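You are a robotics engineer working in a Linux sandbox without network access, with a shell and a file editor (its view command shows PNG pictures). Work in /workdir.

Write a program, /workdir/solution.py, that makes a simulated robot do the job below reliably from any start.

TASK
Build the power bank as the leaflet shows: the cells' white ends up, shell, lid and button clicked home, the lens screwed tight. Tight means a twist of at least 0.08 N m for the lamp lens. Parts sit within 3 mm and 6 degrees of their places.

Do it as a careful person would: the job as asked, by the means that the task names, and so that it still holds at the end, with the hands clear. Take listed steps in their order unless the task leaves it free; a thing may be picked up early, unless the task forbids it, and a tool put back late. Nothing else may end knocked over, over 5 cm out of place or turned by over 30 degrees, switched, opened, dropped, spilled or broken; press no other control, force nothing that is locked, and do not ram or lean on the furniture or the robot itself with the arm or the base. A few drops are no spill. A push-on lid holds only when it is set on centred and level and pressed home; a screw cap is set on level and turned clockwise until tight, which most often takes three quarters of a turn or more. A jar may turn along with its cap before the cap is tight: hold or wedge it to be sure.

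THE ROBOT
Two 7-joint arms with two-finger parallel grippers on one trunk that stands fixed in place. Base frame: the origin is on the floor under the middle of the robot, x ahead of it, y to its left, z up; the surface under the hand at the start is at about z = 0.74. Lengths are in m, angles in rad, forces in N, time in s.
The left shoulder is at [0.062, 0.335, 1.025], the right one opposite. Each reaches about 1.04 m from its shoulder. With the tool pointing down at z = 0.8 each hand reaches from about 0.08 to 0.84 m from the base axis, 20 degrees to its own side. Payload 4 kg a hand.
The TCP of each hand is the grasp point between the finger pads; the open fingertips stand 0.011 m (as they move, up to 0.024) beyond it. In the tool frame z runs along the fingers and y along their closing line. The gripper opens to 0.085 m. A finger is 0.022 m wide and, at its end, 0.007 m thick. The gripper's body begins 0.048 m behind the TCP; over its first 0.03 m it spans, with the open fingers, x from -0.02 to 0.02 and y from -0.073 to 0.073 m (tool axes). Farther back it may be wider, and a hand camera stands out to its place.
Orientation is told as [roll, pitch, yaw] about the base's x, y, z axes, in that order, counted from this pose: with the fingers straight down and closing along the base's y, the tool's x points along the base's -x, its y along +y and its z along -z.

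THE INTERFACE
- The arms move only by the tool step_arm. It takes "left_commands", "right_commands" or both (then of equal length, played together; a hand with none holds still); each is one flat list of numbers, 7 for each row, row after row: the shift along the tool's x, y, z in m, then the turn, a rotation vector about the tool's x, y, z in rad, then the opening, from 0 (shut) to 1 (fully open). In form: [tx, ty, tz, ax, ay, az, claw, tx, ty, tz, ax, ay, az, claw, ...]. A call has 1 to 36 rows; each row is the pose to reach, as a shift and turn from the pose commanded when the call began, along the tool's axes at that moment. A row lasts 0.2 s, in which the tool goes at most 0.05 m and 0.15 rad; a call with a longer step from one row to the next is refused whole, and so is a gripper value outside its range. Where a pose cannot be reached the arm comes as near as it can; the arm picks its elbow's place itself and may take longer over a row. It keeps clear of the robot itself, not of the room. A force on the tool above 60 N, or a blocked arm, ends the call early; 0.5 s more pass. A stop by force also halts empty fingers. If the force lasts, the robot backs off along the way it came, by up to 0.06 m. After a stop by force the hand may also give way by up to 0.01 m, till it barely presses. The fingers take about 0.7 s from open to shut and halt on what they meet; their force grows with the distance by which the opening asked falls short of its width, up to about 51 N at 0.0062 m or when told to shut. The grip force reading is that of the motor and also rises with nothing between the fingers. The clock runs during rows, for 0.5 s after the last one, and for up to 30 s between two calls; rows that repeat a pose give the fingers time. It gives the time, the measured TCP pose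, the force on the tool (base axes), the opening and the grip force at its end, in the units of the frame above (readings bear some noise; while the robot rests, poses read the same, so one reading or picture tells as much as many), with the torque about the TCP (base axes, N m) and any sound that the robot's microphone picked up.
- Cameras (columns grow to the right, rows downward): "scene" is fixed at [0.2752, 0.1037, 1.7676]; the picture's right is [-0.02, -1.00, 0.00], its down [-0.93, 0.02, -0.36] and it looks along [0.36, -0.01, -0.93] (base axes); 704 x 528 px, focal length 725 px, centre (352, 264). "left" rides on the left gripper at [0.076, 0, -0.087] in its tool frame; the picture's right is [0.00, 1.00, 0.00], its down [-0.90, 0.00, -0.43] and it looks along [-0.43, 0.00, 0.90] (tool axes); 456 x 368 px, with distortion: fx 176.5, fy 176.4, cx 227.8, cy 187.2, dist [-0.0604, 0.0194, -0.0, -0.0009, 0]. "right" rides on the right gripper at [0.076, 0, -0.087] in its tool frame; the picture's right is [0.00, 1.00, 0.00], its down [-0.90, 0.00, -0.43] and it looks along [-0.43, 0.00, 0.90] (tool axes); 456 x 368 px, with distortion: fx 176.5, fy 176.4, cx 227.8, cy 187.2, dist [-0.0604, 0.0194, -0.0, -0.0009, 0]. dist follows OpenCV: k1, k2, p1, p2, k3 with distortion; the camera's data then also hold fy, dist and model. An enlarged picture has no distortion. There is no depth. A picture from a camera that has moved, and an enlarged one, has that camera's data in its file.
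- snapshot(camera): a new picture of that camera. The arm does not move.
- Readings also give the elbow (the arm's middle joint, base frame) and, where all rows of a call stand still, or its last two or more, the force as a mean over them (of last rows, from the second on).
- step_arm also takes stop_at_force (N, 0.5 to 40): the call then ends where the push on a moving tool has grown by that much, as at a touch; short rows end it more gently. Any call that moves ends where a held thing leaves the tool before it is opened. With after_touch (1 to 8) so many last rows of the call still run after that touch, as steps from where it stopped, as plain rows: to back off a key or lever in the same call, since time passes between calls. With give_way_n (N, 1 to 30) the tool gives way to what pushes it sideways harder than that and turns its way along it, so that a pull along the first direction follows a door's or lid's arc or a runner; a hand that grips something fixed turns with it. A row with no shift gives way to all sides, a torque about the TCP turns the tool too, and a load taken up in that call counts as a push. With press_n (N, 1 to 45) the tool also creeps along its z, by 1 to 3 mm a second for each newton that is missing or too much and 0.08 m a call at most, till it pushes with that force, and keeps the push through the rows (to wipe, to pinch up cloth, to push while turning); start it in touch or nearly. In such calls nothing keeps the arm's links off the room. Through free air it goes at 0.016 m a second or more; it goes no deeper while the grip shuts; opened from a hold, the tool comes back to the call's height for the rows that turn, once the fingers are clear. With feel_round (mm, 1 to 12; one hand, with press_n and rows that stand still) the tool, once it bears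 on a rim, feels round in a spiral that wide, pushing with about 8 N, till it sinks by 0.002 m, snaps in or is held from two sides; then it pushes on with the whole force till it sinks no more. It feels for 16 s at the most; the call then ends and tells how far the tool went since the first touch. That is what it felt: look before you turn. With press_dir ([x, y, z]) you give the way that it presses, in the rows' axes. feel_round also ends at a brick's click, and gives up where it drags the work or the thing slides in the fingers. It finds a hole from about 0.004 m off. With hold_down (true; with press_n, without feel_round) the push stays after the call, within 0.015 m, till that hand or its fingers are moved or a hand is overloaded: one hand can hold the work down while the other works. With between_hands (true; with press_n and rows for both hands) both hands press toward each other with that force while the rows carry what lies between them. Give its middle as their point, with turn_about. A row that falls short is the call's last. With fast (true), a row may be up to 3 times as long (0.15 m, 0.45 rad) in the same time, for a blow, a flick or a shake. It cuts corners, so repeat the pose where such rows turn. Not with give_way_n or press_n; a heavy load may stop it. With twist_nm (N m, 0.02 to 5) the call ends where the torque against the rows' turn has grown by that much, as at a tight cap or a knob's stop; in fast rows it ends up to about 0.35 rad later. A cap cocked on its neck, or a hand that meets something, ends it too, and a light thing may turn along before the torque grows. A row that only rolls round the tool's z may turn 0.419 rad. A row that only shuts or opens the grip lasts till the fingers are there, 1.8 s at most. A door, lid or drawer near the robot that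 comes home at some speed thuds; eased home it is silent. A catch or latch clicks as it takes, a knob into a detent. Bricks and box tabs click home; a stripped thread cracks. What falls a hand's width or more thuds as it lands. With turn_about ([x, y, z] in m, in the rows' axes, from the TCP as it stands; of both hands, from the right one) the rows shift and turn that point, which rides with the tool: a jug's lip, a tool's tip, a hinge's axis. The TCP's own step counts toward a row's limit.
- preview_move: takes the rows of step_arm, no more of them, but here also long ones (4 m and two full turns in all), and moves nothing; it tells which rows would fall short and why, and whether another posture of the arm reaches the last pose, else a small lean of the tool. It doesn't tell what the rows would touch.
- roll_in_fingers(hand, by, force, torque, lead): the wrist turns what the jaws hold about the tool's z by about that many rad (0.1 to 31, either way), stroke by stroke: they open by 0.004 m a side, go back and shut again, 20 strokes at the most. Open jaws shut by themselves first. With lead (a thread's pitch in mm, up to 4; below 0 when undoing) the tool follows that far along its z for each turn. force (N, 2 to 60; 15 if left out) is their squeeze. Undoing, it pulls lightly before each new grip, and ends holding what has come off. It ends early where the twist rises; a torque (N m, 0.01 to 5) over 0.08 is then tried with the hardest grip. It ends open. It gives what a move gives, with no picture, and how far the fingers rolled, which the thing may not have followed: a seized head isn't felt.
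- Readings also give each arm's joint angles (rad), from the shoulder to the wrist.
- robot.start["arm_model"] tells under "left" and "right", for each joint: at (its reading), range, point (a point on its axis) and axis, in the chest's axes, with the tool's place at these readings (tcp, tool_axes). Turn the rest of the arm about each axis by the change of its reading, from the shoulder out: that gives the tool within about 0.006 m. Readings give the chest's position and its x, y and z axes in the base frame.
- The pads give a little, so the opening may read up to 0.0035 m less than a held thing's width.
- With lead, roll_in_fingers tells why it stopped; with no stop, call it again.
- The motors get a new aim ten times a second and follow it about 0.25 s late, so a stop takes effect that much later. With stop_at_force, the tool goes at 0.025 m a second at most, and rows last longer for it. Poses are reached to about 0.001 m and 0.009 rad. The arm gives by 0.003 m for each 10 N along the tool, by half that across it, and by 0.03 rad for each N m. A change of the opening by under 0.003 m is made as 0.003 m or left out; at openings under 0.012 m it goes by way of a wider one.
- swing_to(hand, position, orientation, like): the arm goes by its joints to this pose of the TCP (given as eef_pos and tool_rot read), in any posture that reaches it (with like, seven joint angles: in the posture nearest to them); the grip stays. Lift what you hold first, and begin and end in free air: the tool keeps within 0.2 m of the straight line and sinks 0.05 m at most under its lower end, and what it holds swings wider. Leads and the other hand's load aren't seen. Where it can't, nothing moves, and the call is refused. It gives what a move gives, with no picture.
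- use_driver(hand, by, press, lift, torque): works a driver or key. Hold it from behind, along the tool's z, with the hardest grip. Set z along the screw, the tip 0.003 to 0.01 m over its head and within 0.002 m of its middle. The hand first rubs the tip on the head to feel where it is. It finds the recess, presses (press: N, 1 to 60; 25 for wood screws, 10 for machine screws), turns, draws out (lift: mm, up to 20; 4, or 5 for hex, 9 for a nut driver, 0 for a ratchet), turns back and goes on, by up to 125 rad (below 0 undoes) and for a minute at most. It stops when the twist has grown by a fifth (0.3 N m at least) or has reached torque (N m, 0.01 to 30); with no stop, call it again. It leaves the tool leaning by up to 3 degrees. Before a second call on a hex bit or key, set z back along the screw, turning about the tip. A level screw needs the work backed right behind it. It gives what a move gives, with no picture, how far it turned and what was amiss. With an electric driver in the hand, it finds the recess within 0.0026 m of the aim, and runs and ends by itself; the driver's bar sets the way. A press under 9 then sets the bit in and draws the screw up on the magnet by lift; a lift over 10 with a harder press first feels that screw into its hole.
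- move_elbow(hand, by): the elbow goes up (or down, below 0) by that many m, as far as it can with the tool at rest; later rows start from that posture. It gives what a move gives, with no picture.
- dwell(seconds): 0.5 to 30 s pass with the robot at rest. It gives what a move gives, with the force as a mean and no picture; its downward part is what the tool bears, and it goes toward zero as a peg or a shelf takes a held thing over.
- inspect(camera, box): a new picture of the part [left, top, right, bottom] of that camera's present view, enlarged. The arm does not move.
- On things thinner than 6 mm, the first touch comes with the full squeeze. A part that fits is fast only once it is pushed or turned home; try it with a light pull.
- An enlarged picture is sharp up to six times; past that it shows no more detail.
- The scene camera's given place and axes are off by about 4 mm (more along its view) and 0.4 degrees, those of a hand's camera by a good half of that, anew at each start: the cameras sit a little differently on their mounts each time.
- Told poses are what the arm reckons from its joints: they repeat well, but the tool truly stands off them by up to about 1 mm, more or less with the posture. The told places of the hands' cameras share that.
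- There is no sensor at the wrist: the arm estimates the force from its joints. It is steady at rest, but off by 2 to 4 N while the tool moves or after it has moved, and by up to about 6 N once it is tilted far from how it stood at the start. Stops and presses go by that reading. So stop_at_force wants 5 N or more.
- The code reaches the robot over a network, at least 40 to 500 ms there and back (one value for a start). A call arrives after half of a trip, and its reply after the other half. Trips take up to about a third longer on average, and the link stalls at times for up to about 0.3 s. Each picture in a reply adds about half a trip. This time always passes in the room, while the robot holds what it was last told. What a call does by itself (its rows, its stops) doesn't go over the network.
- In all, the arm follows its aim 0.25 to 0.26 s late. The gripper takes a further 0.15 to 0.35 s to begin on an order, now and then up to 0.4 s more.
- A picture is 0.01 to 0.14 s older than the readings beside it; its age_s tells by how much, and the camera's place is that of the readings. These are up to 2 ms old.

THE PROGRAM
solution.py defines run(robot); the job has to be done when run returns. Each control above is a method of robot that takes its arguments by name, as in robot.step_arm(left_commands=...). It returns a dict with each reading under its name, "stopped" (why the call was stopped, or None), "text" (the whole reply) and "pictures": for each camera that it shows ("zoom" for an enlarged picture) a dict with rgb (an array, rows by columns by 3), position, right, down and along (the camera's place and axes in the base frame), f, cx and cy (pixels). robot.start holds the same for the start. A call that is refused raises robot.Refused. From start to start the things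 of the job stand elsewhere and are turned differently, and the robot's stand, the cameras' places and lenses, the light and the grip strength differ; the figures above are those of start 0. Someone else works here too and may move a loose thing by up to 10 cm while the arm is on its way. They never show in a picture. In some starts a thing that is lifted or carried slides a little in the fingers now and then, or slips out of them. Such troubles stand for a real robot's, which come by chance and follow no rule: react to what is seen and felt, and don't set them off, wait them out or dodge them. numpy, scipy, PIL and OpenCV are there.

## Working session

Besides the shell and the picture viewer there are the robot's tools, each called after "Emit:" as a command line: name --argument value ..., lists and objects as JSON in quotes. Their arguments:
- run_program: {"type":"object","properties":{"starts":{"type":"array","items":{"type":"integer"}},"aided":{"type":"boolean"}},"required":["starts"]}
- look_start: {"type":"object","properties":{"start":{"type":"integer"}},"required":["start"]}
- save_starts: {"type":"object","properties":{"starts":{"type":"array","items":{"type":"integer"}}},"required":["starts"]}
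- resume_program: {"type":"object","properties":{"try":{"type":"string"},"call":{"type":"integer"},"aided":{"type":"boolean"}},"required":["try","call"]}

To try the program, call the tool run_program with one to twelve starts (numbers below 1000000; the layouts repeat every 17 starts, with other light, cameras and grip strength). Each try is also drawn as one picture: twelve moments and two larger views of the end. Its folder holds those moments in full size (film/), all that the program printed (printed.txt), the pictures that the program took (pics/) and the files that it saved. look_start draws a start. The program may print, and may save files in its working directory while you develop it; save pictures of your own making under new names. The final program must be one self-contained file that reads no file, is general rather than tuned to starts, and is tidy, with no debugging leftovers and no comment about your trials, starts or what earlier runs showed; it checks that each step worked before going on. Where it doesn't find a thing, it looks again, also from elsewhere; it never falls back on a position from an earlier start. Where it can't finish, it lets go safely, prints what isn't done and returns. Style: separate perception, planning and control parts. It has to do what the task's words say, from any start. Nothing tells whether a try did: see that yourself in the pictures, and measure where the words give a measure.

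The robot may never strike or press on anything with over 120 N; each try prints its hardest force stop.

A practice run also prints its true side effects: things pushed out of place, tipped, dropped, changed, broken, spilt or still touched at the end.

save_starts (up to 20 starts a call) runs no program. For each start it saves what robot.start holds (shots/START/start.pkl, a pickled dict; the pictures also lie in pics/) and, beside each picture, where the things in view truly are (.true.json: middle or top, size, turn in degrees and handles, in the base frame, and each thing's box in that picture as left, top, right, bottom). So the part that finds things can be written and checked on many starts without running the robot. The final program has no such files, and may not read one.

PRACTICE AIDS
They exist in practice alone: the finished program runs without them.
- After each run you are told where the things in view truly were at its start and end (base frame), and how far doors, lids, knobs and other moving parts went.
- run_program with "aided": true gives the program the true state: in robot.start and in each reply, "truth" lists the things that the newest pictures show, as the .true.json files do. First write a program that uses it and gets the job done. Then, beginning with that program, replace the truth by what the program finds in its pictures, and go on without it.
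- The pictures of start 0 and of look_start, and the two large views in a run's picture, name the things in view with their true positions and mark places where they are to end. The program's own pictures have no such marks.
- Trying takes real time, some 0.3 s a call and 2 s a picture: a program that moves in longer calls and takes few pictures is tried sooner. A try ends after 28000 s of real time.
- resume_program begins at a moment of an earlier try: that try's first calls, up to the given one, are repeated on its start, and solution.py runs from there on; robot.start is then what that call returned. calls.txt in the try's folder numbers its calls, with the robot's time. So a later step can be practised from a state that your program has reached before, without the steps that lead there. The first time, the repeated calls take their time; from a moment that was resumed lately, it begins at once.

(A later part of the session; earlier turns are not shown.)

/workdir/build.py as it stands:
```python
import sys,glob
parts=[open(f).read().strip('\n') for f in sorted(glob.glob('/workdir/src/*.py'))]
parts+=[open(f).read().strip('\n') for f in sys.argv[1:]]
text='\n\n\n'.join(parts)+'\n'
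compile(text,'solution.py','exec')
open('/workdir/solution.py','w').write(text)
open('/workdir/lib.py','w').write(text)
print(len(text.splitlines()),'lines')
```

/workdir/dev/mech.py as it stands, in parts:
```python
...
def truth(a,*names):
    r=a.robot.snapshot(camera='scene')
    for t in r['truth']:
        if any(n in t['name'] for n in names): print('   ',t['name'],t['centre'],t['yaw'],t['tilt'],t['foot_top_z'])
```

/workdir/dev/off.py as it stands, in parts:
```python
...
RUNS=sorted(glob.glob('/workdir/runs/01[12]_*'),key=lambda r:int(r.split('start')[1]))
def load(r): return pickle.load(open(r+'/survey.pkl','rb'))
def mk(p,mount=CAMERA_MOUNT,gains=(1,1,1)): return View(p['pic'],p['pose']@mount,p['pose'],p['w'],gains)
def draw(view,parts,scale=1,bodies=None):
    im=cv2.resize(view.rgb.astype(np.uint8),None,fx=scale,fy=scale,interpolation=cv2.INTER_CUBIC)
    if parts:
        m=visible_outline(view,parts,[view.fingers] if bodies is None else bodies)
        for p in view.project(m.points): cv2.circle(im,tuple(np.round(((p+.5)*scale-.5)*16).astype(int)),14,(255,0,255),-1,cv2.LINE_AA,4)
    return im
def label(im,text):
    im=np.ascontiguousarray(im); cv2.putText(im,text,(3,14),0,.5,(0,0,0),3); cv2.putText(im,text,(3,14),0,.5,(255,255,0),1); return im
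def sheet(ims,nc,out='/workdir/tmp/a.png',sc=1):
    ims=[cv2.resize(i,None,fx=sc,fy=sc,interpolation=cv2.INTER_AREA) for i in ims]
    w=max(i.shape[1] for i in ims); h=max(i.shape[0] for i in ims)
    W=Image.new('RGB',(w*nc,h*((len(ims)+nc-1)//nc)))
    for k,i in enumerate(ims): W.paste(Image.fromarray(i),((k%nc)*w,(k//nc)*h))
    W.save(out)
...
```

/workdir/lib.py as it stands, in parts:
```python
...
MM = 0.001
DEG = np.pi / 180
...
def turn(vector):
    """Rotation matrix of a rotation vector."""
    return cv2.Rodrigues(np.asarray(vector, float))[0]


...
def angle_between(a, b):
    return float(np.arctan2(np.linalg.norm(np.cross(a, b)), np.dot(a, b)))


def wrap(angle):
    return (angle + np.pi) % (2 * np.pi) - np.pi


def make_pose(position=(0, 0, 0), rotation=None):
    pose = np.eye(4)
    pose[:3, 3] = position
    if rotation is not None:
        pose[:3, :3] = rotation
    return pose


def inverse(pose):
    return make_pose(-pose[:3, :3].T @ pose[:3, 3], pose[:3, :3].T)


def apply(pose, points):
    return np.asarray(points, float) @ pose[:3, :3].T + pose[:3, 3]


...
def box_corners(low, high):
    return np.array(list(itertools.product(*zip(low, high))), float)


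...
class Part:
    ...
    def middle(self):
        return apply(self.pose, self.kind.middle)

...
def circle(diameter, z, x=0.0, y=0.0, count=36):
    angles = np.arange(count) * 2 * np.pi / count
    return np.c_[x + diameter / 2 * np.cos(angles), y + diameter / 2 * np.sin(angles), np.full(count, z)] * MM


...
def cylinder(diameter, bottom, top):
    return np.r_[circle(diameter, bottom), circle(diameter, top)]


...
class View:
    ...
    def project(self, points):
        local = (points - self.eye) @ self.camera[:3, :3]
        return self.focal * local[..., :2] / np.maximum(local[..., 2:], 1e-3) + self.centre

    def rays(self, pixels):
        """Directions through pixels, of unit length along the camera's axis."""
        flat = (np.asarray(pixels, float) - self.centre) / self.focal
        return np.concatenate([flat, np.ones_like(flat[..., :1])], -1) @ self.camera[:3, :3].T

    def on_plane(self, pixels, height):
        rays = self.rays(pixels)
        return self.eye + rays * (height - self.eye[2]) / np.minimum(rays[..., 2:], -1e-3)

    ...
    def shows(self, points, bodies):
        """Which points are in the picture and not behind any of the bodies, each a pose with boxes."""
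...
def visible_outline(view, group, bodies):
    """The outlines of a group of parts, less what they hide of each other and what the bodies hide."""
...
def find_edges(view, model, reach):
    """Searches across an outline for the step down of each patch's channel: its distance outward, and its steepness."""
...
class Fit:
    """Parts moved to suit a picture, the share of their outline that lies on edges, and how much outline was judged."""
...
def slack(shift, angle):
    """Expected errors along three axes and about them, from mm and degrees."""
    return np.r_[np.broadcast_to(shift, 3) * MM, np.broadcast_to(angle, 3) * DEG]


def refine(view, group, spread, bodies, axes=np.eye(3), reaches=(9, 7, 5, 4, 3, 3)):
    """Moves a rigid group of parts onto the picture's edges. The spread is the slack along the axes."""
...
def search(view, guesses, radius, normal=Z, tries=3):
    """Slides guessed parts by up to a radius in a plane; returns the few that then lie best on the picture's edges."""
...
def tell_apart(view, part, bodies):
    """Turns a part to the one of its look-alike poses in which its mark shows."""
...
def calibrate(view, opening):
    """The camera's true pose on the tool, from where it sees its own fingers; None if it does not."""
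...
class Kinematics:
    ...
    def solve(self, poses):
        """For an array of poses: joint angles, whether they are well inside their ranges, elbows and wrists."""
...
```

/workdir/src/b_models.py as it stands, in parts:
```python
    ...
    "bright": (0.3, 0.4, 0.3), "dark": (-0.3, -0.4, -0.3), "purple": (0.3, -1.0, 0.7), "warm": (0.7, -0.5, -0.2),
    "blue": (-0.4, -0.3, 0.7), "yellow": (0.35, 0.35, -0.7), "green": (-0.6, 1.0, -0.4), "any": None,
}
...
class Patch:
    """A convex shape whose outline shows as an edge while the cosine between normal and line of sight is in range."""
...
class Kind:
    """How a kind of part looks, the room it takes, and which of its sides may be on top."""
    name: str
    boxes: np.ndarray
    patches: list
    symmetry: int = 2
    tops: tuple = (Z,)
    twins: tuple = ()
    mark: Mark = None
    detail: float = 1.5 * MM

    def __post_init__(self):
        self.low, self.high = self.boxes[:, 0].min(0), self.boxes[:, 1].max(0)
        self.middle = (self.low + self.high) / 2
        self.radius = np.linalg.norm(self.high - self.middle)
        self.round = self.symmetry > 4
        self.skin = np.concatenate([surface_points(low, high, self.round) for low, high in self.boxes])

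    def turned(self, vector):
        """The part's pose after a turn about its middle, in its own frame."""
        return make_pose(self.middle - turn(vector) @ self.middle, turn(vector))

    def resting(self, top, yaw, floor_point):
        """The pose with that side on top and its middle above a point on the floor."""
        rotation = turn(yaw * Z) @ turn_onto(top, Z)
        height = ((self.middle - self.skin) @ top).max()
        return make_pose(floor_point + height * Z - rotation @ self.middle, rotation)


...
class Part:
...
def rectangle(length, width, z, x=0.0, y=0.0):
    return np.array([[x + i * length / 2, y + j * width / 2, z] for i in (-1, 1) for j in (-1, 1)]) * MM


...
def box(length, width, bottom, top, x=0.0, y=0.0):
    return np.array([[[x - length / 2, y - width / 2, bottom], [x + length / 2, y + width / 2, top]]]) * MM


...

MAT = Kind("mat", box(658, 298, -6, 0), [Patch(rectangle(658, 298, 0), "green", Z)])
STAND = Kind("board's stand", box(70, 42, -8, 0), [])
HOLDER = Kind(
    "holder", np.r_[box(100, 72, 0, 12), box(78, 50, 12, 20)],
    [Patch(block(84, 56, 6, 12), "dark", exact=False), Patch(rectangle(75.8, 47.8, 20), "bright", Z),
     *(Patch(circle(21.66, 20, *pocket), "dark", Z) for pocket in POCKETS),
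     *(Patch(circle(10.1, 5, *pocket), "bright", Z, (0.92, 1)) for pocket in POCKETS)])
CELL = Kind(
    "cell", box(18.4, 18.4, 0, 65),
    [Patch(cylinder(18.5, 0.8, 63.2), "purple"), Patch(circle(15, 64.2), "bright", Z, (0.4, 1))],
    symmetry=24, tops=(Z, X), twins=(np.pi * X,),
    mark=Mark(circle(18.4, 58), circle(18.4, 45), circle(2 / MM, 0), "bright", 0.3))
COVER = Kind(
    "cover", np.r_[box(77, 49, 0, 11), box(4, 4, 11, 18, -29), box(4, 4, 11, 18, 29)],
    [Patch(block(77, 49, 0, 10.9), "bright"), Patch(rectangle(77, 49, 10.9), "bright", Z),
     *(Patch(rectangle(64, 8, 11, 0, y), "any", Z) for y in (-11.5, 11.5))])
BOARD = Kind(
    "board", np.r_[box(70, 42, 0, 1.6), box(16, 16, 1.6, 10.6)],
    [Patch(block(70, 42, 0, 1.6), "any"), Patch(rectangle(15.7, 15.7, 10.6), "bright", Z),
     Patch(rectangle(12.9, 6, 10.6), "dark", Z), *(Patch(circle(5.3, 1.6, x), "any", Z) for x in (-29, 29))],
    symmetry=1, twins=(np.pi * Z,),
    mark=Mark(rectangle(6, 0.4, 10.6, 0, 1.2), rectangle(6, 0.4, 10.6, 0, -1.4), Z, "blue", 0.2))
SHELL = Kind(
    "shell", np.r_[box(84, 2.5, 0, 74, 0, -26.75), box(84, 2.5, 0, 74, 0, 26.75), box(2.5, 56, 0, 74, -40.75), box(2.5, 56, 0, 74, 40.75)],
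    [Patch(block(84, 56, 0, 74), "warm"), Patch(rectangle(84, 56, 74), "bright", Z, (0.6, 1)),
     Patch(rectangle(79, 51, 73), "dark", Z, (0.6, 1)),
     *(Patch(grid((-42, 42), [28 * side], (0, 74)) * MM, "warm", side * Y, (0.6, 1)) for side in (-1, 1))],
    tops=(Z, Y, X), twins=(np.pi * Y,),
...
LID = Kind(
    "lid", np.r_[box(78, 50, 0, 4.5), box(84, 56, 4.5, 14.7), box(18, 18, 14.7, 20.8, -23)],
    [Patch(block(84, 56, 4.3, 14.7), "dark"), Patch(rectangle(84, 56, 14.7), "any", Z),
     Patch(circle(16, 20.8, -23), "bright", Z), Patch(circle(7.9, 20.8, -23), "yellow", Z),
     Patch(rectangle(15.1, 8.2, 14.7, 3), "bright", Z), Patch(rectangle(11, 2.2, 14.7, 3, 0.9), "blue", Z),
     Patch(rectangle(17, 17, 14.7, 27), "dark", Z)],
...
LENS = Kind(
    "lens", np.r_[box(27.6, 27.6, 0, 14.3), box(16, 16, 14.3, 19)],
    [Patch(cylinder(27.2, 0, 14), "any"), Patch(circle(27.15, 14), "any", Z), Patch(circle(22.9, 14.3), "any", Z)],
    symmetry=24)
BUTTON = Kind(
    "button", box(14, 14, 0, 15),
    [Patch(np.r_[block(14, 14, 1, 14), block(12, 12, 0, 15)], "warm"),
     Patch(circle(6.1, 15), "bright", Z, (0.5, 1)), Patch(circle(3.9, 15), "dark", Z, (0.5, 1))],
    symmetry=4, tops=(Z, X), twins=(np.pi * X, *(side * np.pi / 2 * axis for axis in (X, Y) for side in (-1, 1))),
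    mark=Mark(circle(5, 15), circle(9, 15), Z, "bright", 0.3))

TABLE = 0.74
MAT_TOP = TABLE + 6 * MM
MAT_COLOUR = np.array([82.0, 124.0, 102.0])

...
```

View /workdir/tmp/a.png

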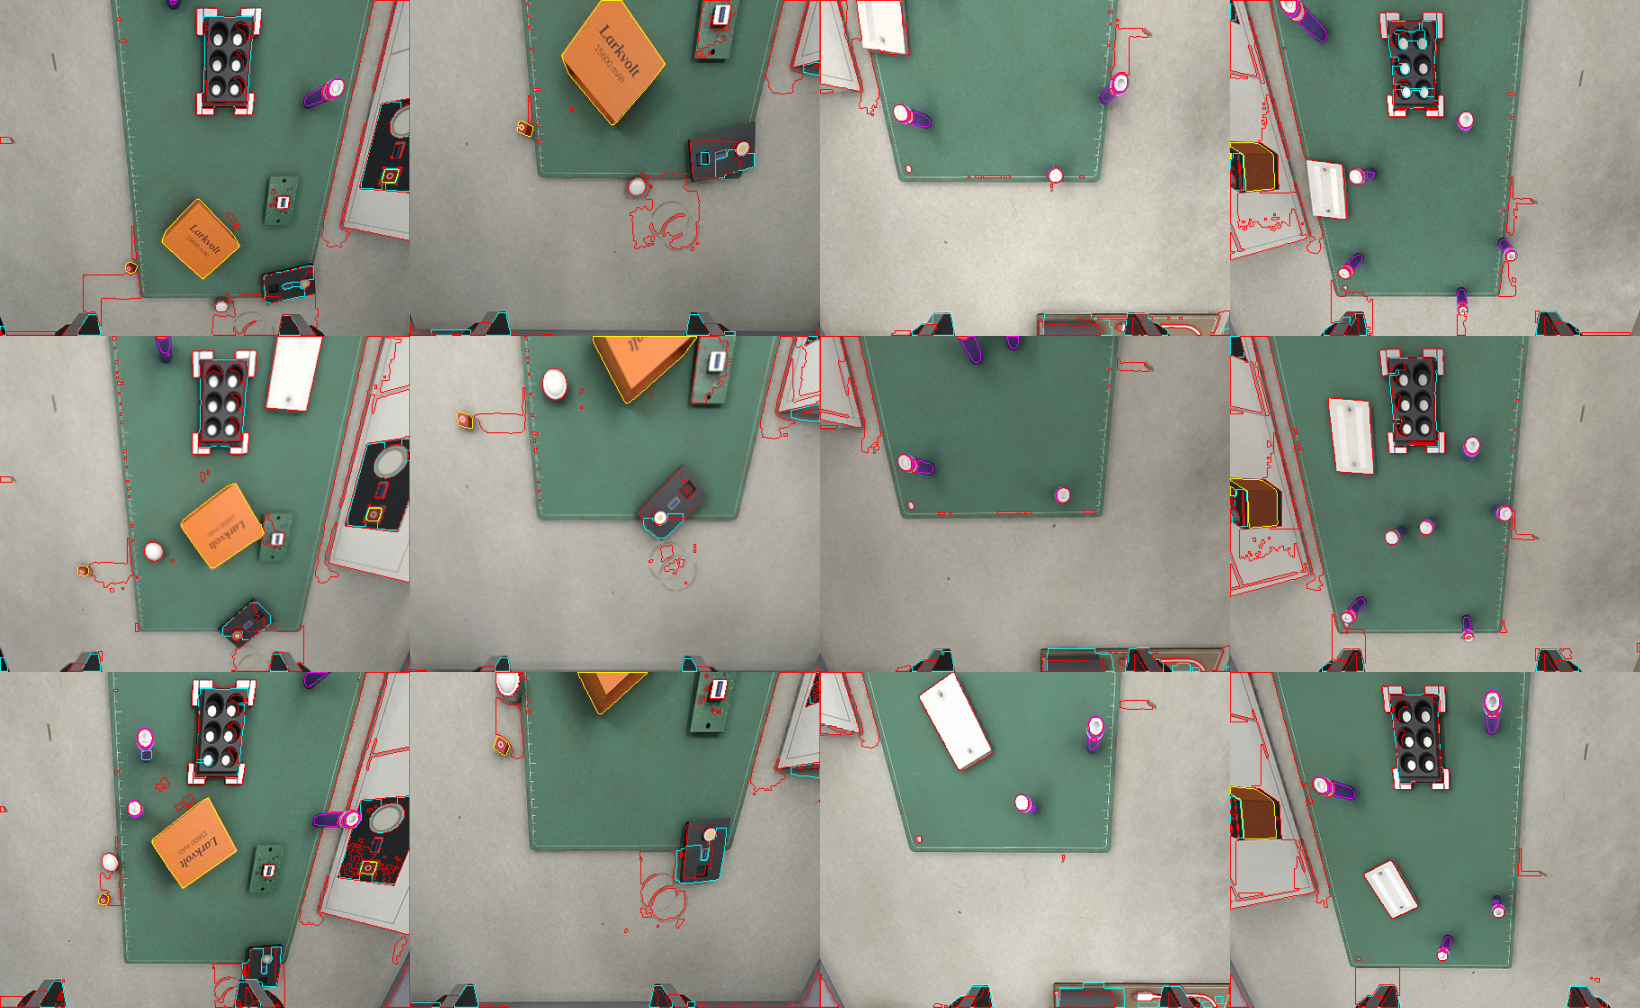

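```bash
cd /workdir && python3 - <<'E'
s=open('src/b_models.py').read()
s=s.replace("MAT_COLOUR = np.array([82.0, 124.0, 102.0])","MAT_COLOUR = np.array([84.0, 116.5, 99.5])")
s=s.replace('''    detail: float = 1.5 * MM

''','''    detail: float = 1.5 * MM
    stand: float = 0.0

''',1)
s=s.replace('''MAT = Kind("mat", box(658, 298, -6, 0), [Patch(rectangle(658, 298, 0), "green", Z)])
''','''MAT = Kind("mat", box(658, 298, -6, 0), [])
''')
s=s.replace('''    symmetry=1, twins=(np.pi * Z,),
''','''    symmetry=1, twins=(np.pi * Z,), stand=8 * MM,
''')
s=s.replace('''    "blue": (-0.4, -0.3, 0.7), "yellow": (0.35, 0.35, -0.7), "green": (-0.6, 1.0, -0.4), "any": None,''','''    "blue": (-0.4, -0.3, 0.7), "yellow": (0.35, 0.35, -0.7), "any": None,''')
s=s.replace('''TABLE = 0.74
''','''KINDS_BY_COLOUR = {"purple": [CELL], "warm": [SHELL, BUTTON], "dark": [HOLDER, LID], "pale": [COVER, LENS, BOARD]}

# The bench, in the mat's frame: x along the mat to the right, y away from the robot.
WORK_AREA = np.array([[-520, -440], [560, 260]]) * MM
LEAFLET_FOOT, LEAFLET_LEAN, LEAFLET = 168 * MM, 30 * DEG, box(600, 200, -10, 305, 0, 100)
TABLE = 0.74
''')
open('src/b_models.py','w').write(s)
E
cat > src/c_worldfind.py <<'E'
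# ======================================================================================== perception: finding things

class Bench:
    """What is known to be where: the mat, the loose parts, the parts built in, and fixtures."""

    def __init__(self, mat):
        self.mat = mat
        self.leaflet = mat @ make_pose(LEAFLET_FOOT * Y, turn(-LEAFLET_LEAN * X)), LEAFLET
        self.loose, self.built, self.fixtures = [], [], []

    def things(self, *but):
        return [part for part in self.loose + self.built + self.fixtures if part not in but]

    def bodies(self, view, *but):
        """Everything that can hide a part in a view."""
        return [view.fingers, *(part.body for part in self.things(*but))]

    def within_mat(self, points):
        """How far points are inside the mat's edge, seen from above."""
        return (MAT.high[:2] - np.abs(apply(inverse(self.mat), points)[..., :2])).min(-1)

    def floor(self, points):
        return np.where(self.within_mat(points) > 0, MAT_TOP, TABLE)

    def in_work_area(self, points):
        local = apply(inverse(self.mat), points)[..., :2]
        return ((local > WORK_AREA[0]) & (local < WORK_AREA[1])).all(-1)

    def on_edge(self, part):
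        """Whether a part is at the mat's edge, where it may lean."""
        skin = part.skin
        inside = self.within_mat(skin[skin[:, 2] < skin[:, 2].min() + 8 * MM])
        return inside.min() < 4 * MM and inside.max() > -4 * MM


def colour_logs(view, blur):
    return np.log(cv2.GaussianBlur(view.rgb, (0, 0), blur) + 4).transpose(2, 0, 1)


def mat_pixels(view):
    """Columns and rows of the largest green area."""
    red, green, blue = colour_logs(view, 1.0)
    mask = np.uint8((green - red > 0.17) & (green - blue > 0.02) & (view.rgb[..., 1] > 40))
    count, labels, stats, _ = cv2.connectedComponentsWithStats(cv2.morphologyEx(mask, cv2.MORPH_OPEN, np.ones((3, 3))))
    return np.argwhere(labels == (1 + stats[1:, cv2.CC_STAT_AREA].argmax() if count > 1 else -1))[:, ::-1]


def white_balance(view):
    """Gains that give the mat its own colour; None if too little of it shows."""
    columns, rows = mat_pixels(view).T
    if len(rows) < 1500:
        return None
    gains = MAT_COLOUR / np.median(view.rgb[rows, columns], axis=0)
    return gains / gains.mean()


def find_mat(views):
    """The mat's pose from views that between them show all its edges; None if they do not."""
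    points = np.concatenate([np.zeros((0, 3)), *(view.on_plane(mat_pixels(view), MAT_TOP) for view in views)])
    if len(points) == 0:
        return None
    corners = cv2.boxPoints(cv2.minAreaRect(np.float32(points[:, :2])))
    short, long = sorted(np.diff(corners[:3], axis=0), key=np.linalg.norm)
    if np.abs(np.linalg.norm([long, short], axis=1) - 2 * MAT.high[:2]).max() > 25 * MM:
        return None
    along = long * -np.sign(long[1])
    return make_pose([*corners.mean(0), MAT_TOP], turn(np.arctan2(along[1], along[0]) * Z))


def silhouette(view, bodies, margin=0.0):
    mask = np.zeros(view.size[::-1], np.uint8)
    for pose, boxes in bodies:
        for low, high in boxes:
            corners = apply(pose, box_corners(low - margin, high + margin))
            if ((corners - view.eye) @ view.camera[:3, 2]).max() > 0:
                cv2.fillConvexPoly(mask, cv2.convexHull(np.int32(view.project(corners).clip(-9000, 9000))), 1)
    return mask > 0


def background(level, mask, blur):
    """The smooth brightness of the surface that fills most of a mask."""
    usual = np.float32(mask & (np.abs(level - np.median(level[mask] if mask.any() else 0)) < 0.25))
    return cv2.GaussianBlur(level * usual, (0, 0), blur) / (cv2.GaussianBlur(usual, (0, 0), blur) + 1e-9)


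def colour_masks(view, bench):
    """Where on the bench a view shows each of the colours that parts have."""
    floor = view.on_plane(np.indices(view.size).T, MAT_TOP)
    scale = view.scale(view.on_plane(view.size / 2, MAT_TOP))
    red, green, blue = logs = colour_logs(view, 0.7 * MM * scale)
    level, inside = logs.mean(0), bench.within_mat(floor)
    usable = bench.in_work_area(floor) & ~silhouette(view, [view.fingers, bench.leaflet])
    on_mat = inside > 6 * MM
    contrast = level - np.where(on_mat, background(level, usable & on_mat, 0.02 * scale),
                                background(level, usable & (inside < -6 * MM), 0.02 * scale))
    purple, warm = (blue - green > 0.22) & (red - green > 0.03), (red - green > 0.33) & (red - blue > 0.4)
    plain = (green - red < 0.15) & ~purple & ~warm
    masks = {"purple": (purple, 2), "warm": (warm, 3), "dark": (plain & (contrast < np.where(on_mat, -0.1, -0.65)), 5),
             "pale": (plain & (contrast > np.where(on_mat, 0.4, 0.1)), 3)}
    return {colour: cv2.morphologyEx(np.uint8(mask & usable), cv2.MORPH_OPEN, np.ones([int(grain * MM * scale) | 1] * 2)) > 0
            for colour, (mask, grain) in masks.items()}


@dataclass
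class Blob:
    """A patch of colour: the kinds of part that are large enough to be it, and the line of sight to it."""
    kinds: list
    eye: np.ndarray
    ray: np.ndarray
    pixels: np.ndarray

    def point(self, height):
        return self.eye + self.ray * (height - self.eye[2]) / self.ray[2]


def next_blob(view, masks, explained):
    """The most telling patch of colour that is not explained yet."""
    least = {"purple": 25, "warm": 40, "dark": 500, "pale": 40}
    for colour, mask in masks.items():
        count, labels, stats, centres = cv2.connectedComponentsWithStats(np.uint8(mask & ~explained))
        if count > 1:
            best = 1 + stats[1:, cv2.CC_STAT_AREA].argmax()
            area = stats[best, cv2.CC_STAT_AREA] / view.scale(view.on_plane(centres[best], MAT_TOP + 0.02)) ** 2
            if area > least[colour] * MM ** 2:
                kinds = [kind for kind in KINDS_BY_COLOUR[colour] if area < 6 * kind.radius ** 2]
                return Blob(kinds, view.eye, view.rays(centres[best]), labels == best)
    return None


def resting_guesses(kind, bench, place):
    """A part in every way that it can rest; place gives the point that its middle is at for a height."""
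    guesses = []
    for top in kind.tops:
        upright = abs(top[2]) > 0.5
        span = 2 * np.pi if kind is LID else 0 if upright and kind.round else np.pi / 2 if kind is BUTTON else np.pi
        for raised in {0.0, kind.stand}:
            height = kind.resting(top, 0, np.zeros(3))[2] @ np.r_[kind.middle, 1] + raised
            floor = float(bench.floor(place(MAT_TOP + height)))
            point = np.r_[place(floor + height)[:2], floor + raised]
            guesses += [Part(kind, kind.resting(top, yaw, point)) for yaw in np.arange(0, span + 1e-3, 6 * DEG)]
    return guesses


def fit_loose(view, bench, guess, bodies):
    """Fits a part that lies flat or, at the mat's edge or where that explains the picture better, leans."""
    flat = refine(view, [guess], slack((4, 4, 0.7), (0.2, 0.2, 8)), bodies)
    on_edge = bench.on_edge(flat.parts[0])
    if not on_edge and flat.support > 0.7:
        return flat
    leaning = refine(view, flat.parts, slack(4, 7), bodies)
    leaning = refine(view, leaning.parts, slack(4, 7), bodies, reaches=(5, 4, 3))
    return leaning if leaning.support > flat.support + (0.03 if on_edge else 0.15) else flat


def identify(view, bench, kinds, place, radius, bodies):
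    """The part of one of these kinds that best explains the picture near a place, if any does."""
    fits = [fit_loose(view, bench, guess, bodies) for kind in kinds
            for guess in search(view, resting_guesses(kind, bench, place), radius)]
    best = max(fits, key=lambda fit: fit.evidence, default=Fit([]))
    return best if best.support > 0.5 else None
E
python3 build.py; cd dev; cat > t_find.py <<'E'
from off import *
NAMES={'cell holder':HOLDER,'charging board':BOARD,'power bank shell':SHELL,'contact cover':COVER,'power bank lid':LID,'lithium cell':CELL,'power button':BUTTON,'lamp lens':LENS}
def setup(D):
    o={};vs=[]
    for p in D['pics']:
        if p['label']=='full':
            f=[q for q in D['pics'] if q['label']=='fingers' and q['hand']==p['hand']][0]
            o[p['hand']]=(calibrate(mk(f),f['w']),white_balance(mk(p))); vs.append(mk(p,*o[p['hand']]))
    return o,Bench(find_mat(vs))
def cached(r):
    import os
    D=load(r); f='/workdir/tmp/setup%s.pkl'%r[-2:]
    if not os.path.exists(f): o,b=setup(D); pickle.dump((o,b.mat),open(f,'wb'))
    o,m=pickle.load(open(f,'rb')); return D,o,Bench(m)
if __name__=='__main__':
    ims=[]
    for r in RUNS:
        if r[-2:] not in sys.argv[1:]: continue
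        D,o,b=cached(r)
        for p in D['pics']:
            if p['label']=='overview':
                v=mk(p,*o[p['hand']]); im=v.rgb.astype(np.uint8).copy()
                for m,c in zip(colour_masks(v,b).values(),((255,0,255),(255,255,0),(0,255,255),(255,0,0))):
                    cv2.drawContours(im,cv2.findContours(np.uint8(m),cv2.RETR_EXTERNAL,cv2.CHAIN_APPROX_NONE)[0],-1,c,1)
                ims.append(im)
    sheet(ims,4,sc=.9)
E
python3 t_find.py 20 29 26
```

```text
857 lines
```

View /workdir/tmp/a.png

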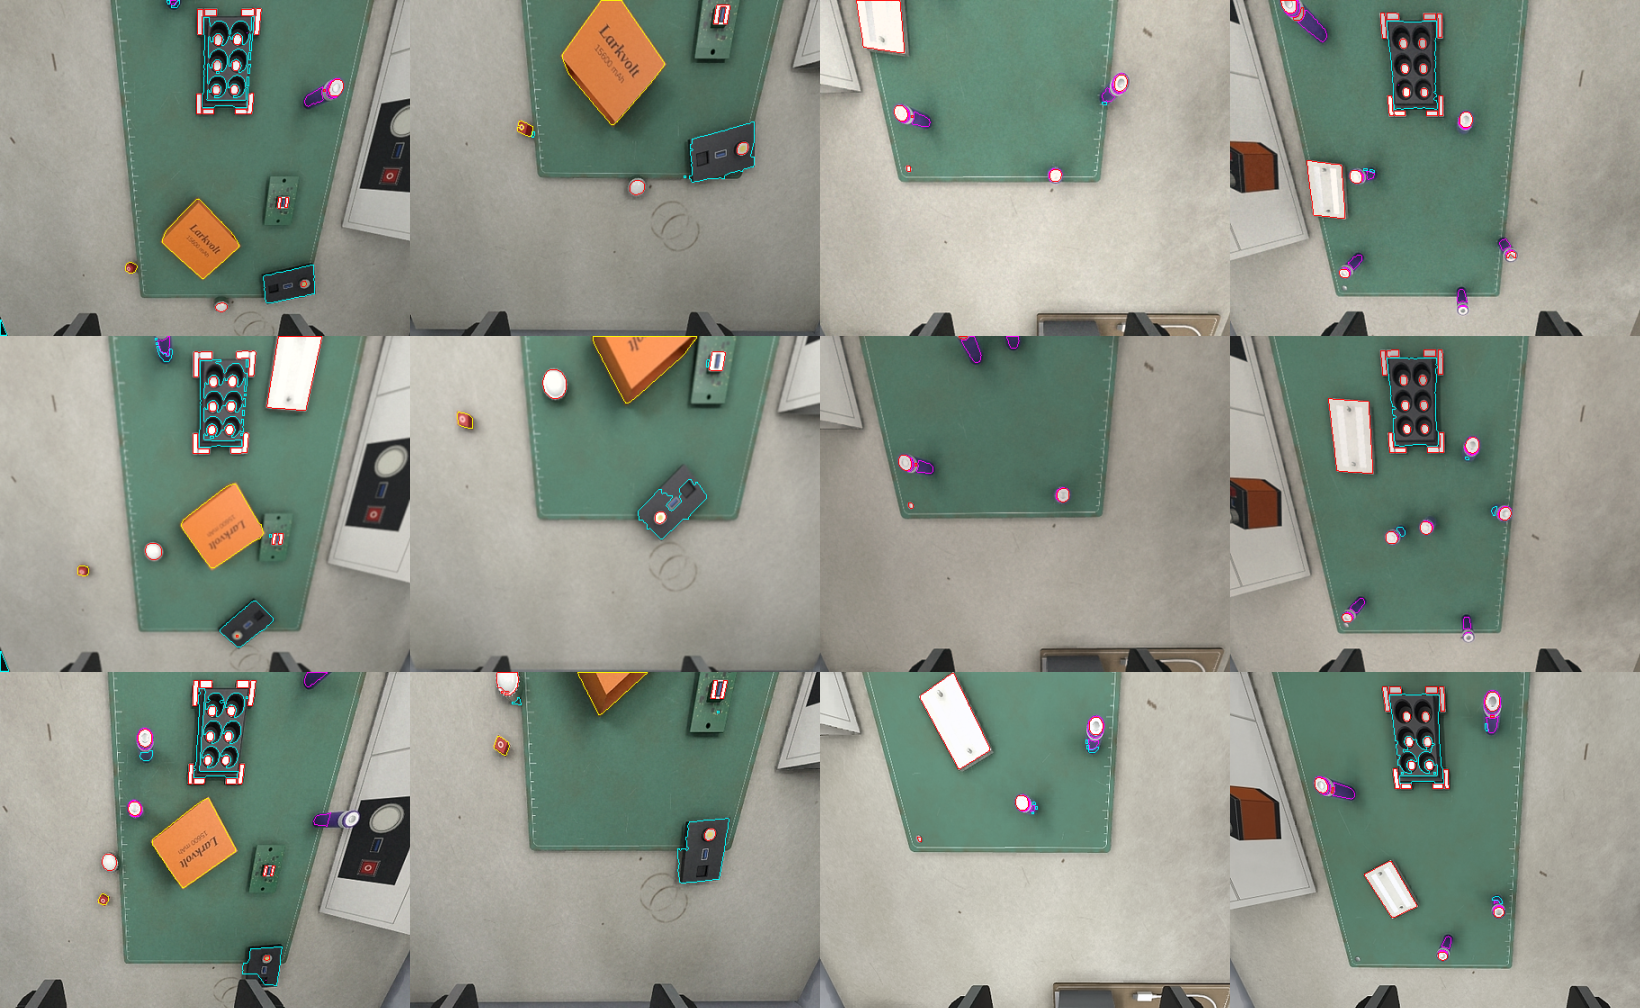

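```bash
cd /workdir && sed -i 's/"pale": \[COVER, LENS, BOARD\]/"pale": [COVER, LENS, BOARD, CELL]/' src/b_models.py && sed -i 's/np.where(on_mat, -0.1, -0.65)/np.where(on_mat, 0.1, -0.5)/' src/c_worldfind.py && python3 build.py && cd dev && cat > t_id.py <<'E'
from t_find import *
rng=np.random.default_rng(0); res={}; ims=[]
only=sys.argv[1].split(',') if len(sys.argv)>1 else None
for r in RUNS:
    D,o,b=cached(r)
    for p in D['pics']:
        if 'thing' not in p or p['label'] not in NAMES: continue
        t=p['thing']; k=NAMES[t['name']]
        if only and k.name not in only: continue
        v=mk(p,*o[p['hand']]); c=np.array(t['centre'])
        rad=0.008+0.3*k.radius; e=rng.normal(size=3)*[1,1,0]; e*=rad*.6/np.linalg.norm(e)
        ray=c+e-v.eye; place=lambda h: v.eye+ray*(h-v.eye[2])/ray[2]
        kinds=[ks for ks in KINDS_BY_COLOUR.values() if k in ks][-1 if rng.random()<.5 else 0] if 0 else [ks for ks in KINDS_BY_COLOUR.values() if any(k is q for q in ks)][0]
        t0=time.process_time(); f=identify(v,b,kinds,place,rad,[v.fingers]); dt=time.process_time()-t0
        if f is None: print(r[-2:],k.name,'NONE'); ims.append(label(draw(v,[]),r[-2:]+' none')); continue
        q=f.parts[0]; tell_apart(v,q,[v.fingers]); sk=q.skin; mid=(sk.min(0)+sk.max(0))/2
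        err=(q.middle-c)*1e3; tilt=angle_between(q.pose[:3,2],Z)/DEG
        dy=0 if k.round or t['tilt']>45 else wrap((np.arctan2(q.pose[1,0],q.pose[0,0])-t['yaw']*DEG)*k.symmetry)/k.symmetry/DEG
        res.setdefault(k.name,[]).append([*err,tilt-t['tilt'],dy,f.support,dt,q.told_apart])
        if q.kind is not k or np.abs(err[:2]).max()>2.2 or abs(tilt-t['tilt'])>3 or abs(dy)>2 or f.support<.62:
            print(r[-2:],k.name,q.kind.name,err,'tilt %.0f/%d dy %.1f sup %.2f'%(tilt,t['tilt'],dy,f.support),q.told_apart,len(ims)); ims.append(label(draw(v,[q]),'%d: '%len(ims)+r[-2:]))
for n,a in res.items():
    a=np.array(a,float); print(n,len(a),'med',np.median(a,0),'min sup',a[:,5].min().round(2),'told',a[:,7].mean().round(2))
if ims: sheet(ims[:12],4,sc=.8)
E
python3 t_id.py
```

```text
857 lines
17 board board [ 3.54  3.09 -6.61] tilt 2/0 dy 0.7 sup 0.90 True 0
17 lens lens [ 2.5  -0.18 -7.49] tilt 8/0 dy 0.0 sup 0.90 True 1
19 board board [ 2.56 -0.4  -7.68] tilt 0/0 dy 0.2 sup 0.83 True 2
19 board board [ 1.89  2.75 -6.94] tilt 2/0 dy 0.6 sup 0.92 True 3
19 cell cell [ -4.72  -0.1  -10.23] tilt 93/90 dy 0.0 sup 0.86 True 4
19 lens NONE
20 board board [ 3.97 -0.94 -7.87] tilt 0/0 dy 0.3 sup 0.81 True 6
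20 board board [ 4.99  3.22 -8.28] tilt 0/0 dy -0.0 sup 0.90 True 7
20 lens lens [  3.64  -3.46 -11.85] tilt 9/14 dy 0.0 sup 0.78 True 8
20 cell cell [-0.89  2.34 -5.11] tilt 0/0 dy 0.0 sup 0.96 True 9
21 button button [-1.83 -1.84 -0.83] tilt 86/90 dy 0.0 sup 0.99 False 10
22 cell cell [ 2.22 -0.55 -5.28] tilt 0/0 dy 0.0 sup 0.93 True 11
22 board board [ 2.3   3.07 -7.99] tilt 0/0 dy -0.1 sup 0.91 True 12
22 cell cell [ -4.16   2.26 -10.8 ] tilt 92/90 dy 0.0 sup 0.84 True 13
23 board board [ 3.89  4.61 -8.21] tilt 0/0 dy -0.1 sup 0.87 True 14
23 cell cell [ -0.41  -6.61 -11.48] tilt 89/90 dy 0.0 sup 0.82 False 15
25 board board [ 3.17  3.41 -8.11] tilt 0/0 dy 0.2 sup 0.83 True 16
25 lens NONE
26 cover cover [-0.11  3.1   0.98] tilt 0/0 dy 0.1 sup 0.91 True 18
26 board board [ 2.45  2.89 -6.92] tilt 2/0 dy 0.7 sup 0.91 True 19
27 cell cell [ 0.8   1.27 -6.44] tilt 97/90 dy 0.0 sup 0.76 True 20
28 cell cell [-3.6  -0.63 -9.24] tilt 90/90 dy 0.0 sup 0.85 True 21
28 board board [ 4.16  3.14 -8.2 ] tilt 0/0 dy -0.0 sup 0.90 True 22
28 lens lens [-1.29  0.1  -0.51] tilt 3/0 dy 0.0 sup 0.50 True 23
29 lens lens [-1.18 -0.02 -1.93] tilt 7/14 dy 0.0 sup 0.69 True 24
29 board board [ 3.14  2.07 -6.67] tilt 2/0 dy 0.5 sup 0.90 True 25
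31 board board [ 3.42  2.65 -6.44] tilt 2/0 dy 0.7 sup 0.90 True 26
31 button button [-0.85  0.33 -4.63] tilt 3/0 dy 0.1 sup 0.99 True 27
31 lens lens [-3.24 -0.88  4.01] tilt 9/0 dy 0.0 sup 0.63 True 28
32 board board [ 1.27 -2.4  -7.73] tilt 0/0 dy -0.5 sup 0.80 True 29
cell 92 med [-0.05  0.09  0.26  0.07  0.    0.97  0.08  1.  ] min sup 0.76 told 0.54
board 23 med [ 1.89  0.69 -6.67  0.06  0.14  0.83  0.57  1.  ] min sup 0.78 told 1.0
shell 19 med [-0.35  0.21  0.71  0.05  0.    0.99  0.38  1.  ] min sup 0.76 told 0.74
holder 26 med [-0.21  0.2   0.21  0.14  0.02  0.99  0.64  1.  ] min sup 0.97 told 1.0
lid 13 med [-0.03 -0.06  0.29  0.04 -0.01  0.9   0.64  1.  ] min sup 0.76 told 1.0
button 19 med [-0.31  0.19  0.41  0.02  0.    0.98  0.34  1.  ] min sup 0.9 told 0.89
lens 14 med [-0.32 -0.03  0.26  0.02  0.    0.81  0.6   1.  ] min sup 0.5 told 1.0
cover 22 med [-0.46 -0.01  0.94  0.11  0.05  0.95  0.59  1.  ] min sup 0.63 told 1.0
```

```bash
cd /workdir/dev && cat > t_show.py <<'E'
from t_find import *
# show zooms: args run:name[:index] ; fitted with tight z at the true height
ims=[]
for a in sys.argv[1:]:
    rn,name,*ix=a.split(':'); r=[r for r in RUNS if r[-2:]==rn][0]; D,o,b=cached(r)
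    ps=[p for p in D['pics'] if 'thing' in p and name.rstrip('L') in p['label'] and p['label'] in NAMES and(not name.endswith('L') or p['thing']['tilt']>45) and (name!='cell' or 'holder' not in p['label'])]
    p=ps[int(ix[0]) if ix else 0]; t=p['thing']; k=NAMES[t['name']]; v=mk(p,*o[p['hand']]); c=np.array(t['centre'])
    ray=c-v.eye; place=lambda h: v.eye+ray*(h-v.eye[2])/ray[2]
    gs=[g for g in resting_guesses(k,b,place) if abs(g.middle[2]-c[2])<.005]
    f=max((refine(v,[g],slack((4,4,.3),(.2,.2,8)),[v.fingers]) for g in search(v,gs,.008)),key=lambda f:f.evidence)
    q=f.parts[0]; tell_apart(v,q,[]); print(a,(q.middle-c)*1e3,f.support)
    im=draw(v,[q],2); u=v.project(q.middle)*2; h=int(k.radius*v.scale(q.middle)*2.4)
    cr=lambda im: cv2.resize(cv2.getRectSubPix(im,(2*h,2*h),tuple(map(float,u))),(400,400),interpolation=cv2.INTER_CUBIC)
    ims+=[label(cr(draw(v,[],2)),a),cr(im)]
sheet(ims,4)
E
python3 t_show.py 19:cellL 20:board:1 19:lens 25:lens 28:lens 26:cover
```

```text
19:cellL [-0.31  0.57  0.2 ] 0.6460146559200446
20:board:1 [1.79 0.24 0.24] 0.6675458467493584
19:lens [-0.36  0.13  0.44] 0.8366854732008087
25:lens [-2.51  0.37  0.49] 0.41297654926578065
28:lens [-1.76  0.21  0.49] 0.4555574178356082
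26:cover [-0.12  0.41  0.41] 0.9896148614361082
```

View /workdir/tmp/a.png

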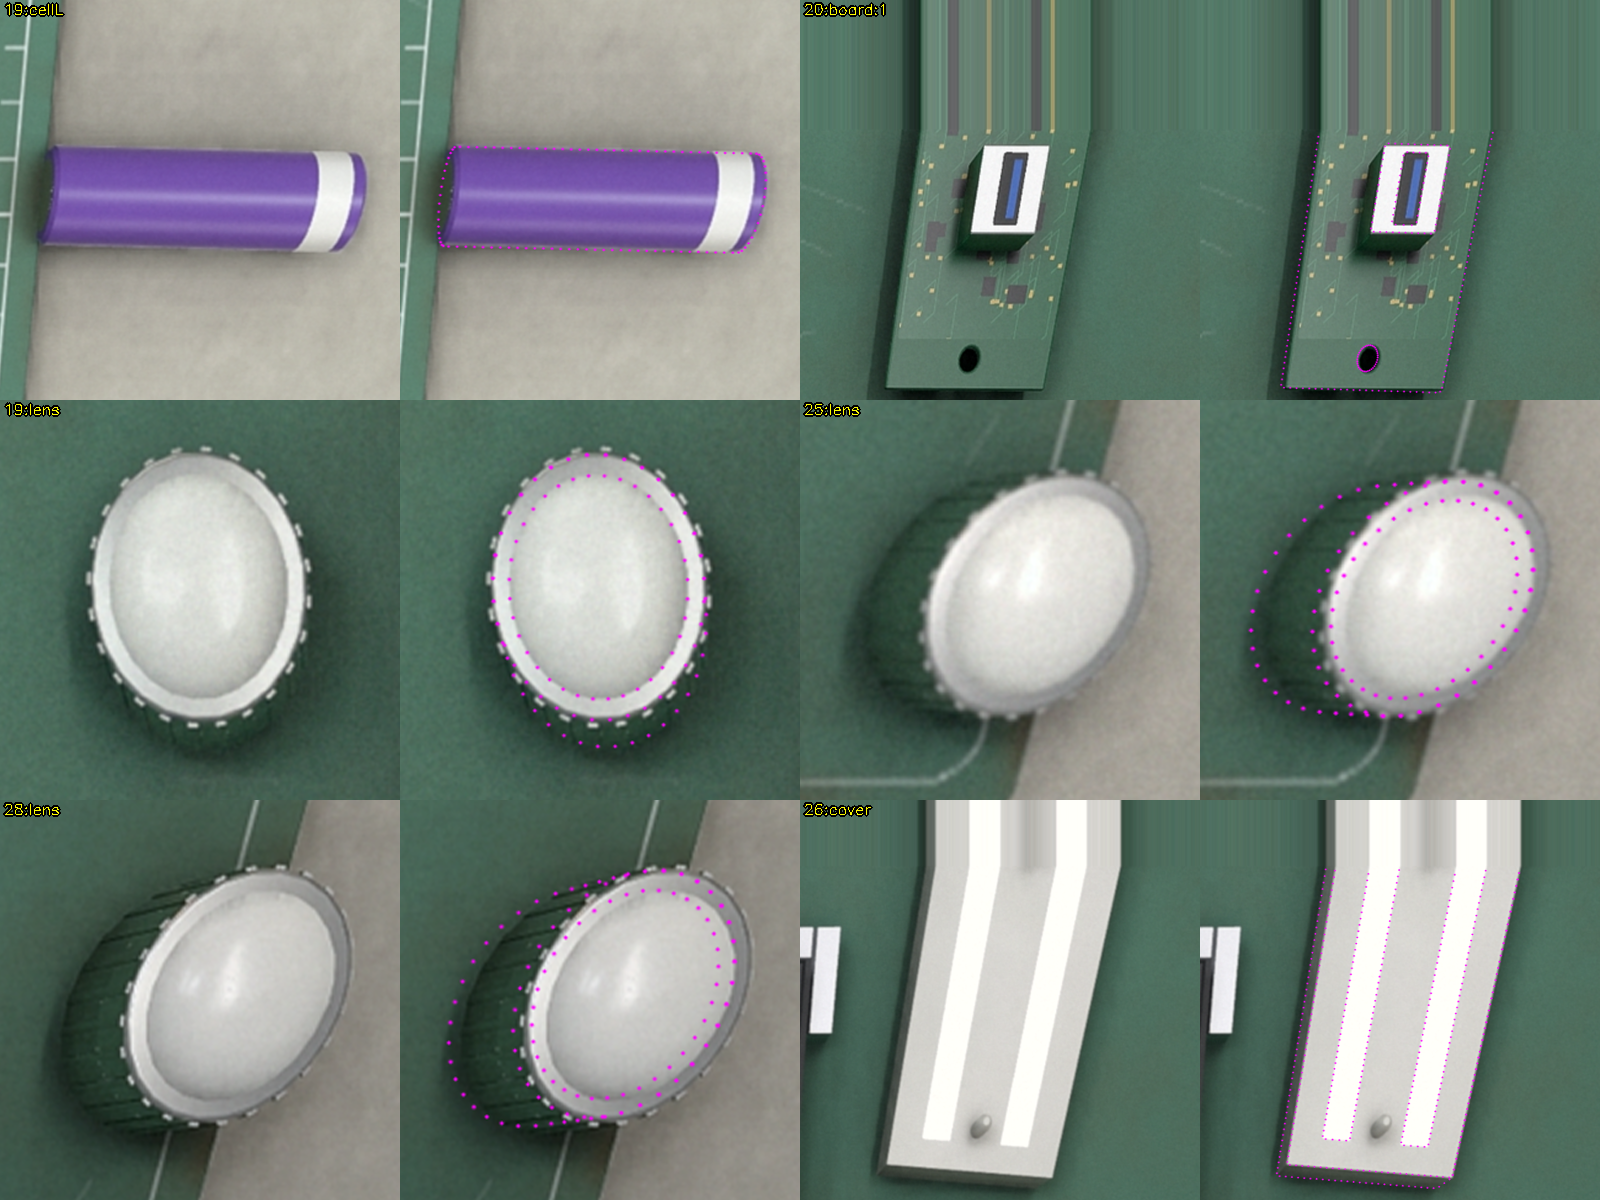

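```bash
cd /workdir/dev && cat > t_dims.py <<'E'
from t_find import *
def views(name,lying=None):
    out=[]
    for r in RUNS:
        D,o,b=cached(r)
        for p in D['pics']:
            if p['label']==name and (lying is None or (p['thing']['tilt']>45)==lying) and not 3<p['thing']['tilt']<80: out.append((mk(p,*o[p['hand']]),p['thing'],b))
    return out
def fitdims(vs,kind,make,x0,iters=5):
    names=list(x0); x=np.array([x0[n] for n in names],float); poses=[]
    for v,t,b in vs:
        c=np.array(t['centre'])
        if t['tilt']>45 :
            ray=c-v.eye; gs=[g for g in resting_guesses(kind,b,lambda h: v.eye+ray*(h-v.eye[2])/ray[2]) if abs(g.middle[2]-c[2])<.005]
            q=max((refine(v,[g],slack((4,4,.1),(.1,.1,8)),[v.fingers]) for g in search(v,gs,.004)),key=lambda f:f.evidence).parts[0]; tell_apart(v,q,[]); poses.append(q.pose)
        else: poses.append(make_pose([c[0],c[1],t['foot_top_z'][0]],turn(t['yaw']*DEG*Z)))
    for it in range(iters):
        H=np.eye(len(x))*.5; g=np.zeros(len(x)); sup=[]; per=[]
        for i,(v,t,b) in enumerate(vs):
            k=replace(kind,patches=make(**dict(zip(names,x))))
            f=refine(v,[Part(k,poses[i])],slack((1,1,.05),(.05,.05,1)),[v.fingers],reaches=(4,3,3)); poses[i]=f.pose; sup.append(f.support)
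            m=visible_outline(v,f.parts,[v.fingers]); off,st=find_edges(v,m,3); px=v.project(m.points)
            w=st*m.length/5/(1+(off/1.2)**2)**2
            def shift(kk,pose):
                d=np.zeros(len(px))
                for j,pa in enumerate(kk.patches):
                    s=m.patch==j
                    if s.any(): d[s]=(v.project(apply(pose,pa.points))@m.outward[s].T).max(0)-(px[s]*m.outward[s]).sum(1)
                return d
            J=np.array([shift(replace(k,patches=make(**dict(zip(names,x+.1*np.eye(len(x))[j])))),f.pose)/.1 for j in range(len(x))]).T
            P=np.array([shift(k,make_pose(f.pose[:3,3]+d[:3],turn(d[3:])@f.pose[:3,:3])) for d in(np.eye(6)*U6*.1)[[0,1,5]]]).T/.1
            A=P.T*w@P+np.eye(3)*.5; B=J.T*w@P
            H+=J.T*w@J-B@np.linalg.solve(A,B.T); g+=J.T*w@off-B@np.linalg.solve(A,P.T*w@off)
            per.append([np.average(st[m.patch==j]*np.exp(-(off[m.patch==j]/1.6)**4)) if (m.patch==j).any() else np.nan for j in range(len(k.patches))])
        x+=np.linalg.solve(H,g)
    print(kind.name,{n:round(a,2) for n,a in zip(names,x)},'sd',np.sqrt(np.diag(np.linalg.inv(H))),'\n  support',np.percentile(sup,[0,10,50]),'per patch',np.nanmean(per,0))
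    e=np.array([(apply(T,kind.middle)-t['centre'])[:2] for T,(v,t,b) in zip(poses,vs)])*1e3; print('  pos err',e.mean(0),e.std(0))
if __name__=='__main__':
    fitdims(views('charging board'),BOARD,lambda L,W,u,uz,sl,sw,sz,hx,hd:[Patch(rectangle(L,W,1.6),"any",Z),Patch(rectangle(u,u,uz),"bright",Z),Patch(rectangle(sl,sw,sz),"dark",Z),*(Patch(circle(hd,1.6,x),"any",Z) for x in(-hx,hx))],dict(L=70,W=42,u=15.7,uz=10.6,sl=12.9,sw=6,sz=10.6,hx=29,hd=5.3))
    fitdims(views('lamp lens'),LENS,lambda a,az,b,bz,c:[Patch(cylinder(c,0,13),"any"),Patch(circle(a,az),"any",Z),Patch(circle(b,bz),"any",Z)],dict(a=27.15,az=14,b=22.9,bz=14.3,c=27.2))
    fitdims(views('lithium cell',True),CELL,lambda d,z0,z1,z2,z3:[Patch(cylinder(d,z0,z3),"purple"),Patch(cylinder(d,z1,z2),"bright")],dict(d=18.5,z0=.8,z1=54.5,z2=61.5,z3=63.2))
    fitdims(views('lithium cell',False),CELL,lambda d,z0,z3,t,tz:[Patch(cylinder(d,z0,z3),"purple"),Patch(circle(t,tz),"bright",Z)],dict(d=18.5,z0=.8,z3=63.2,t=15,tz=64.2))
E
python3 t_dims.py 2>&1 | grep -v -i warn
```

```text
board {'L': 69.5, 'W': 40.92, 'u': 15.54, 'uz': 10.88, 'sl': 12.81, 'sw': 5.8, 'sz': 11.37, 'hx': 28.93, 'hd': 5.09} sd [0.05 0.08 0.03 0.04 0.05 0.04 0.04 0.03 0.05] 
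  support [0.4  0.57 0.99] per patch [0.92 0.92 0.91 0.86 0.82]
  pos err [-0.44  0.1 ] [0.62 0.48]
lens {'a': 27.07, 'az': 13.78, 'b': 22.97, 'bz': 14.06, 'c': 27.37} sd [0.03 0.09 0.03 0.09 0.04] 
  support [0.38 0.69 0.79] per patch [0.62 0.87 0.81]
  pos err [-0.14  0.17] [0.44 0.52]
cell {'d': 18.16, 'z0': 1.0, 'z1': 54.59, 'z2': 60.96, 'z3': 63.55} sd [0.1  0.48 0.53 0.48 0.48] 
  support [0.54 0.62 0.77] per patch [0.82 0.53]
  pos err [-0.63  0.69] [0.85 0.4 ]
cell {'d': 18.29, 'z0': 1.71, 'z3': 64.25, 't': 14.9, 'tz': 65.01} sd [0.02 0.35 0.29 0.02 0.29] 
  support [0.57 0.95 0.97] per patch [0.95 0.99]
  pos err [-0.3   0.07] [0.69 0.79]
```

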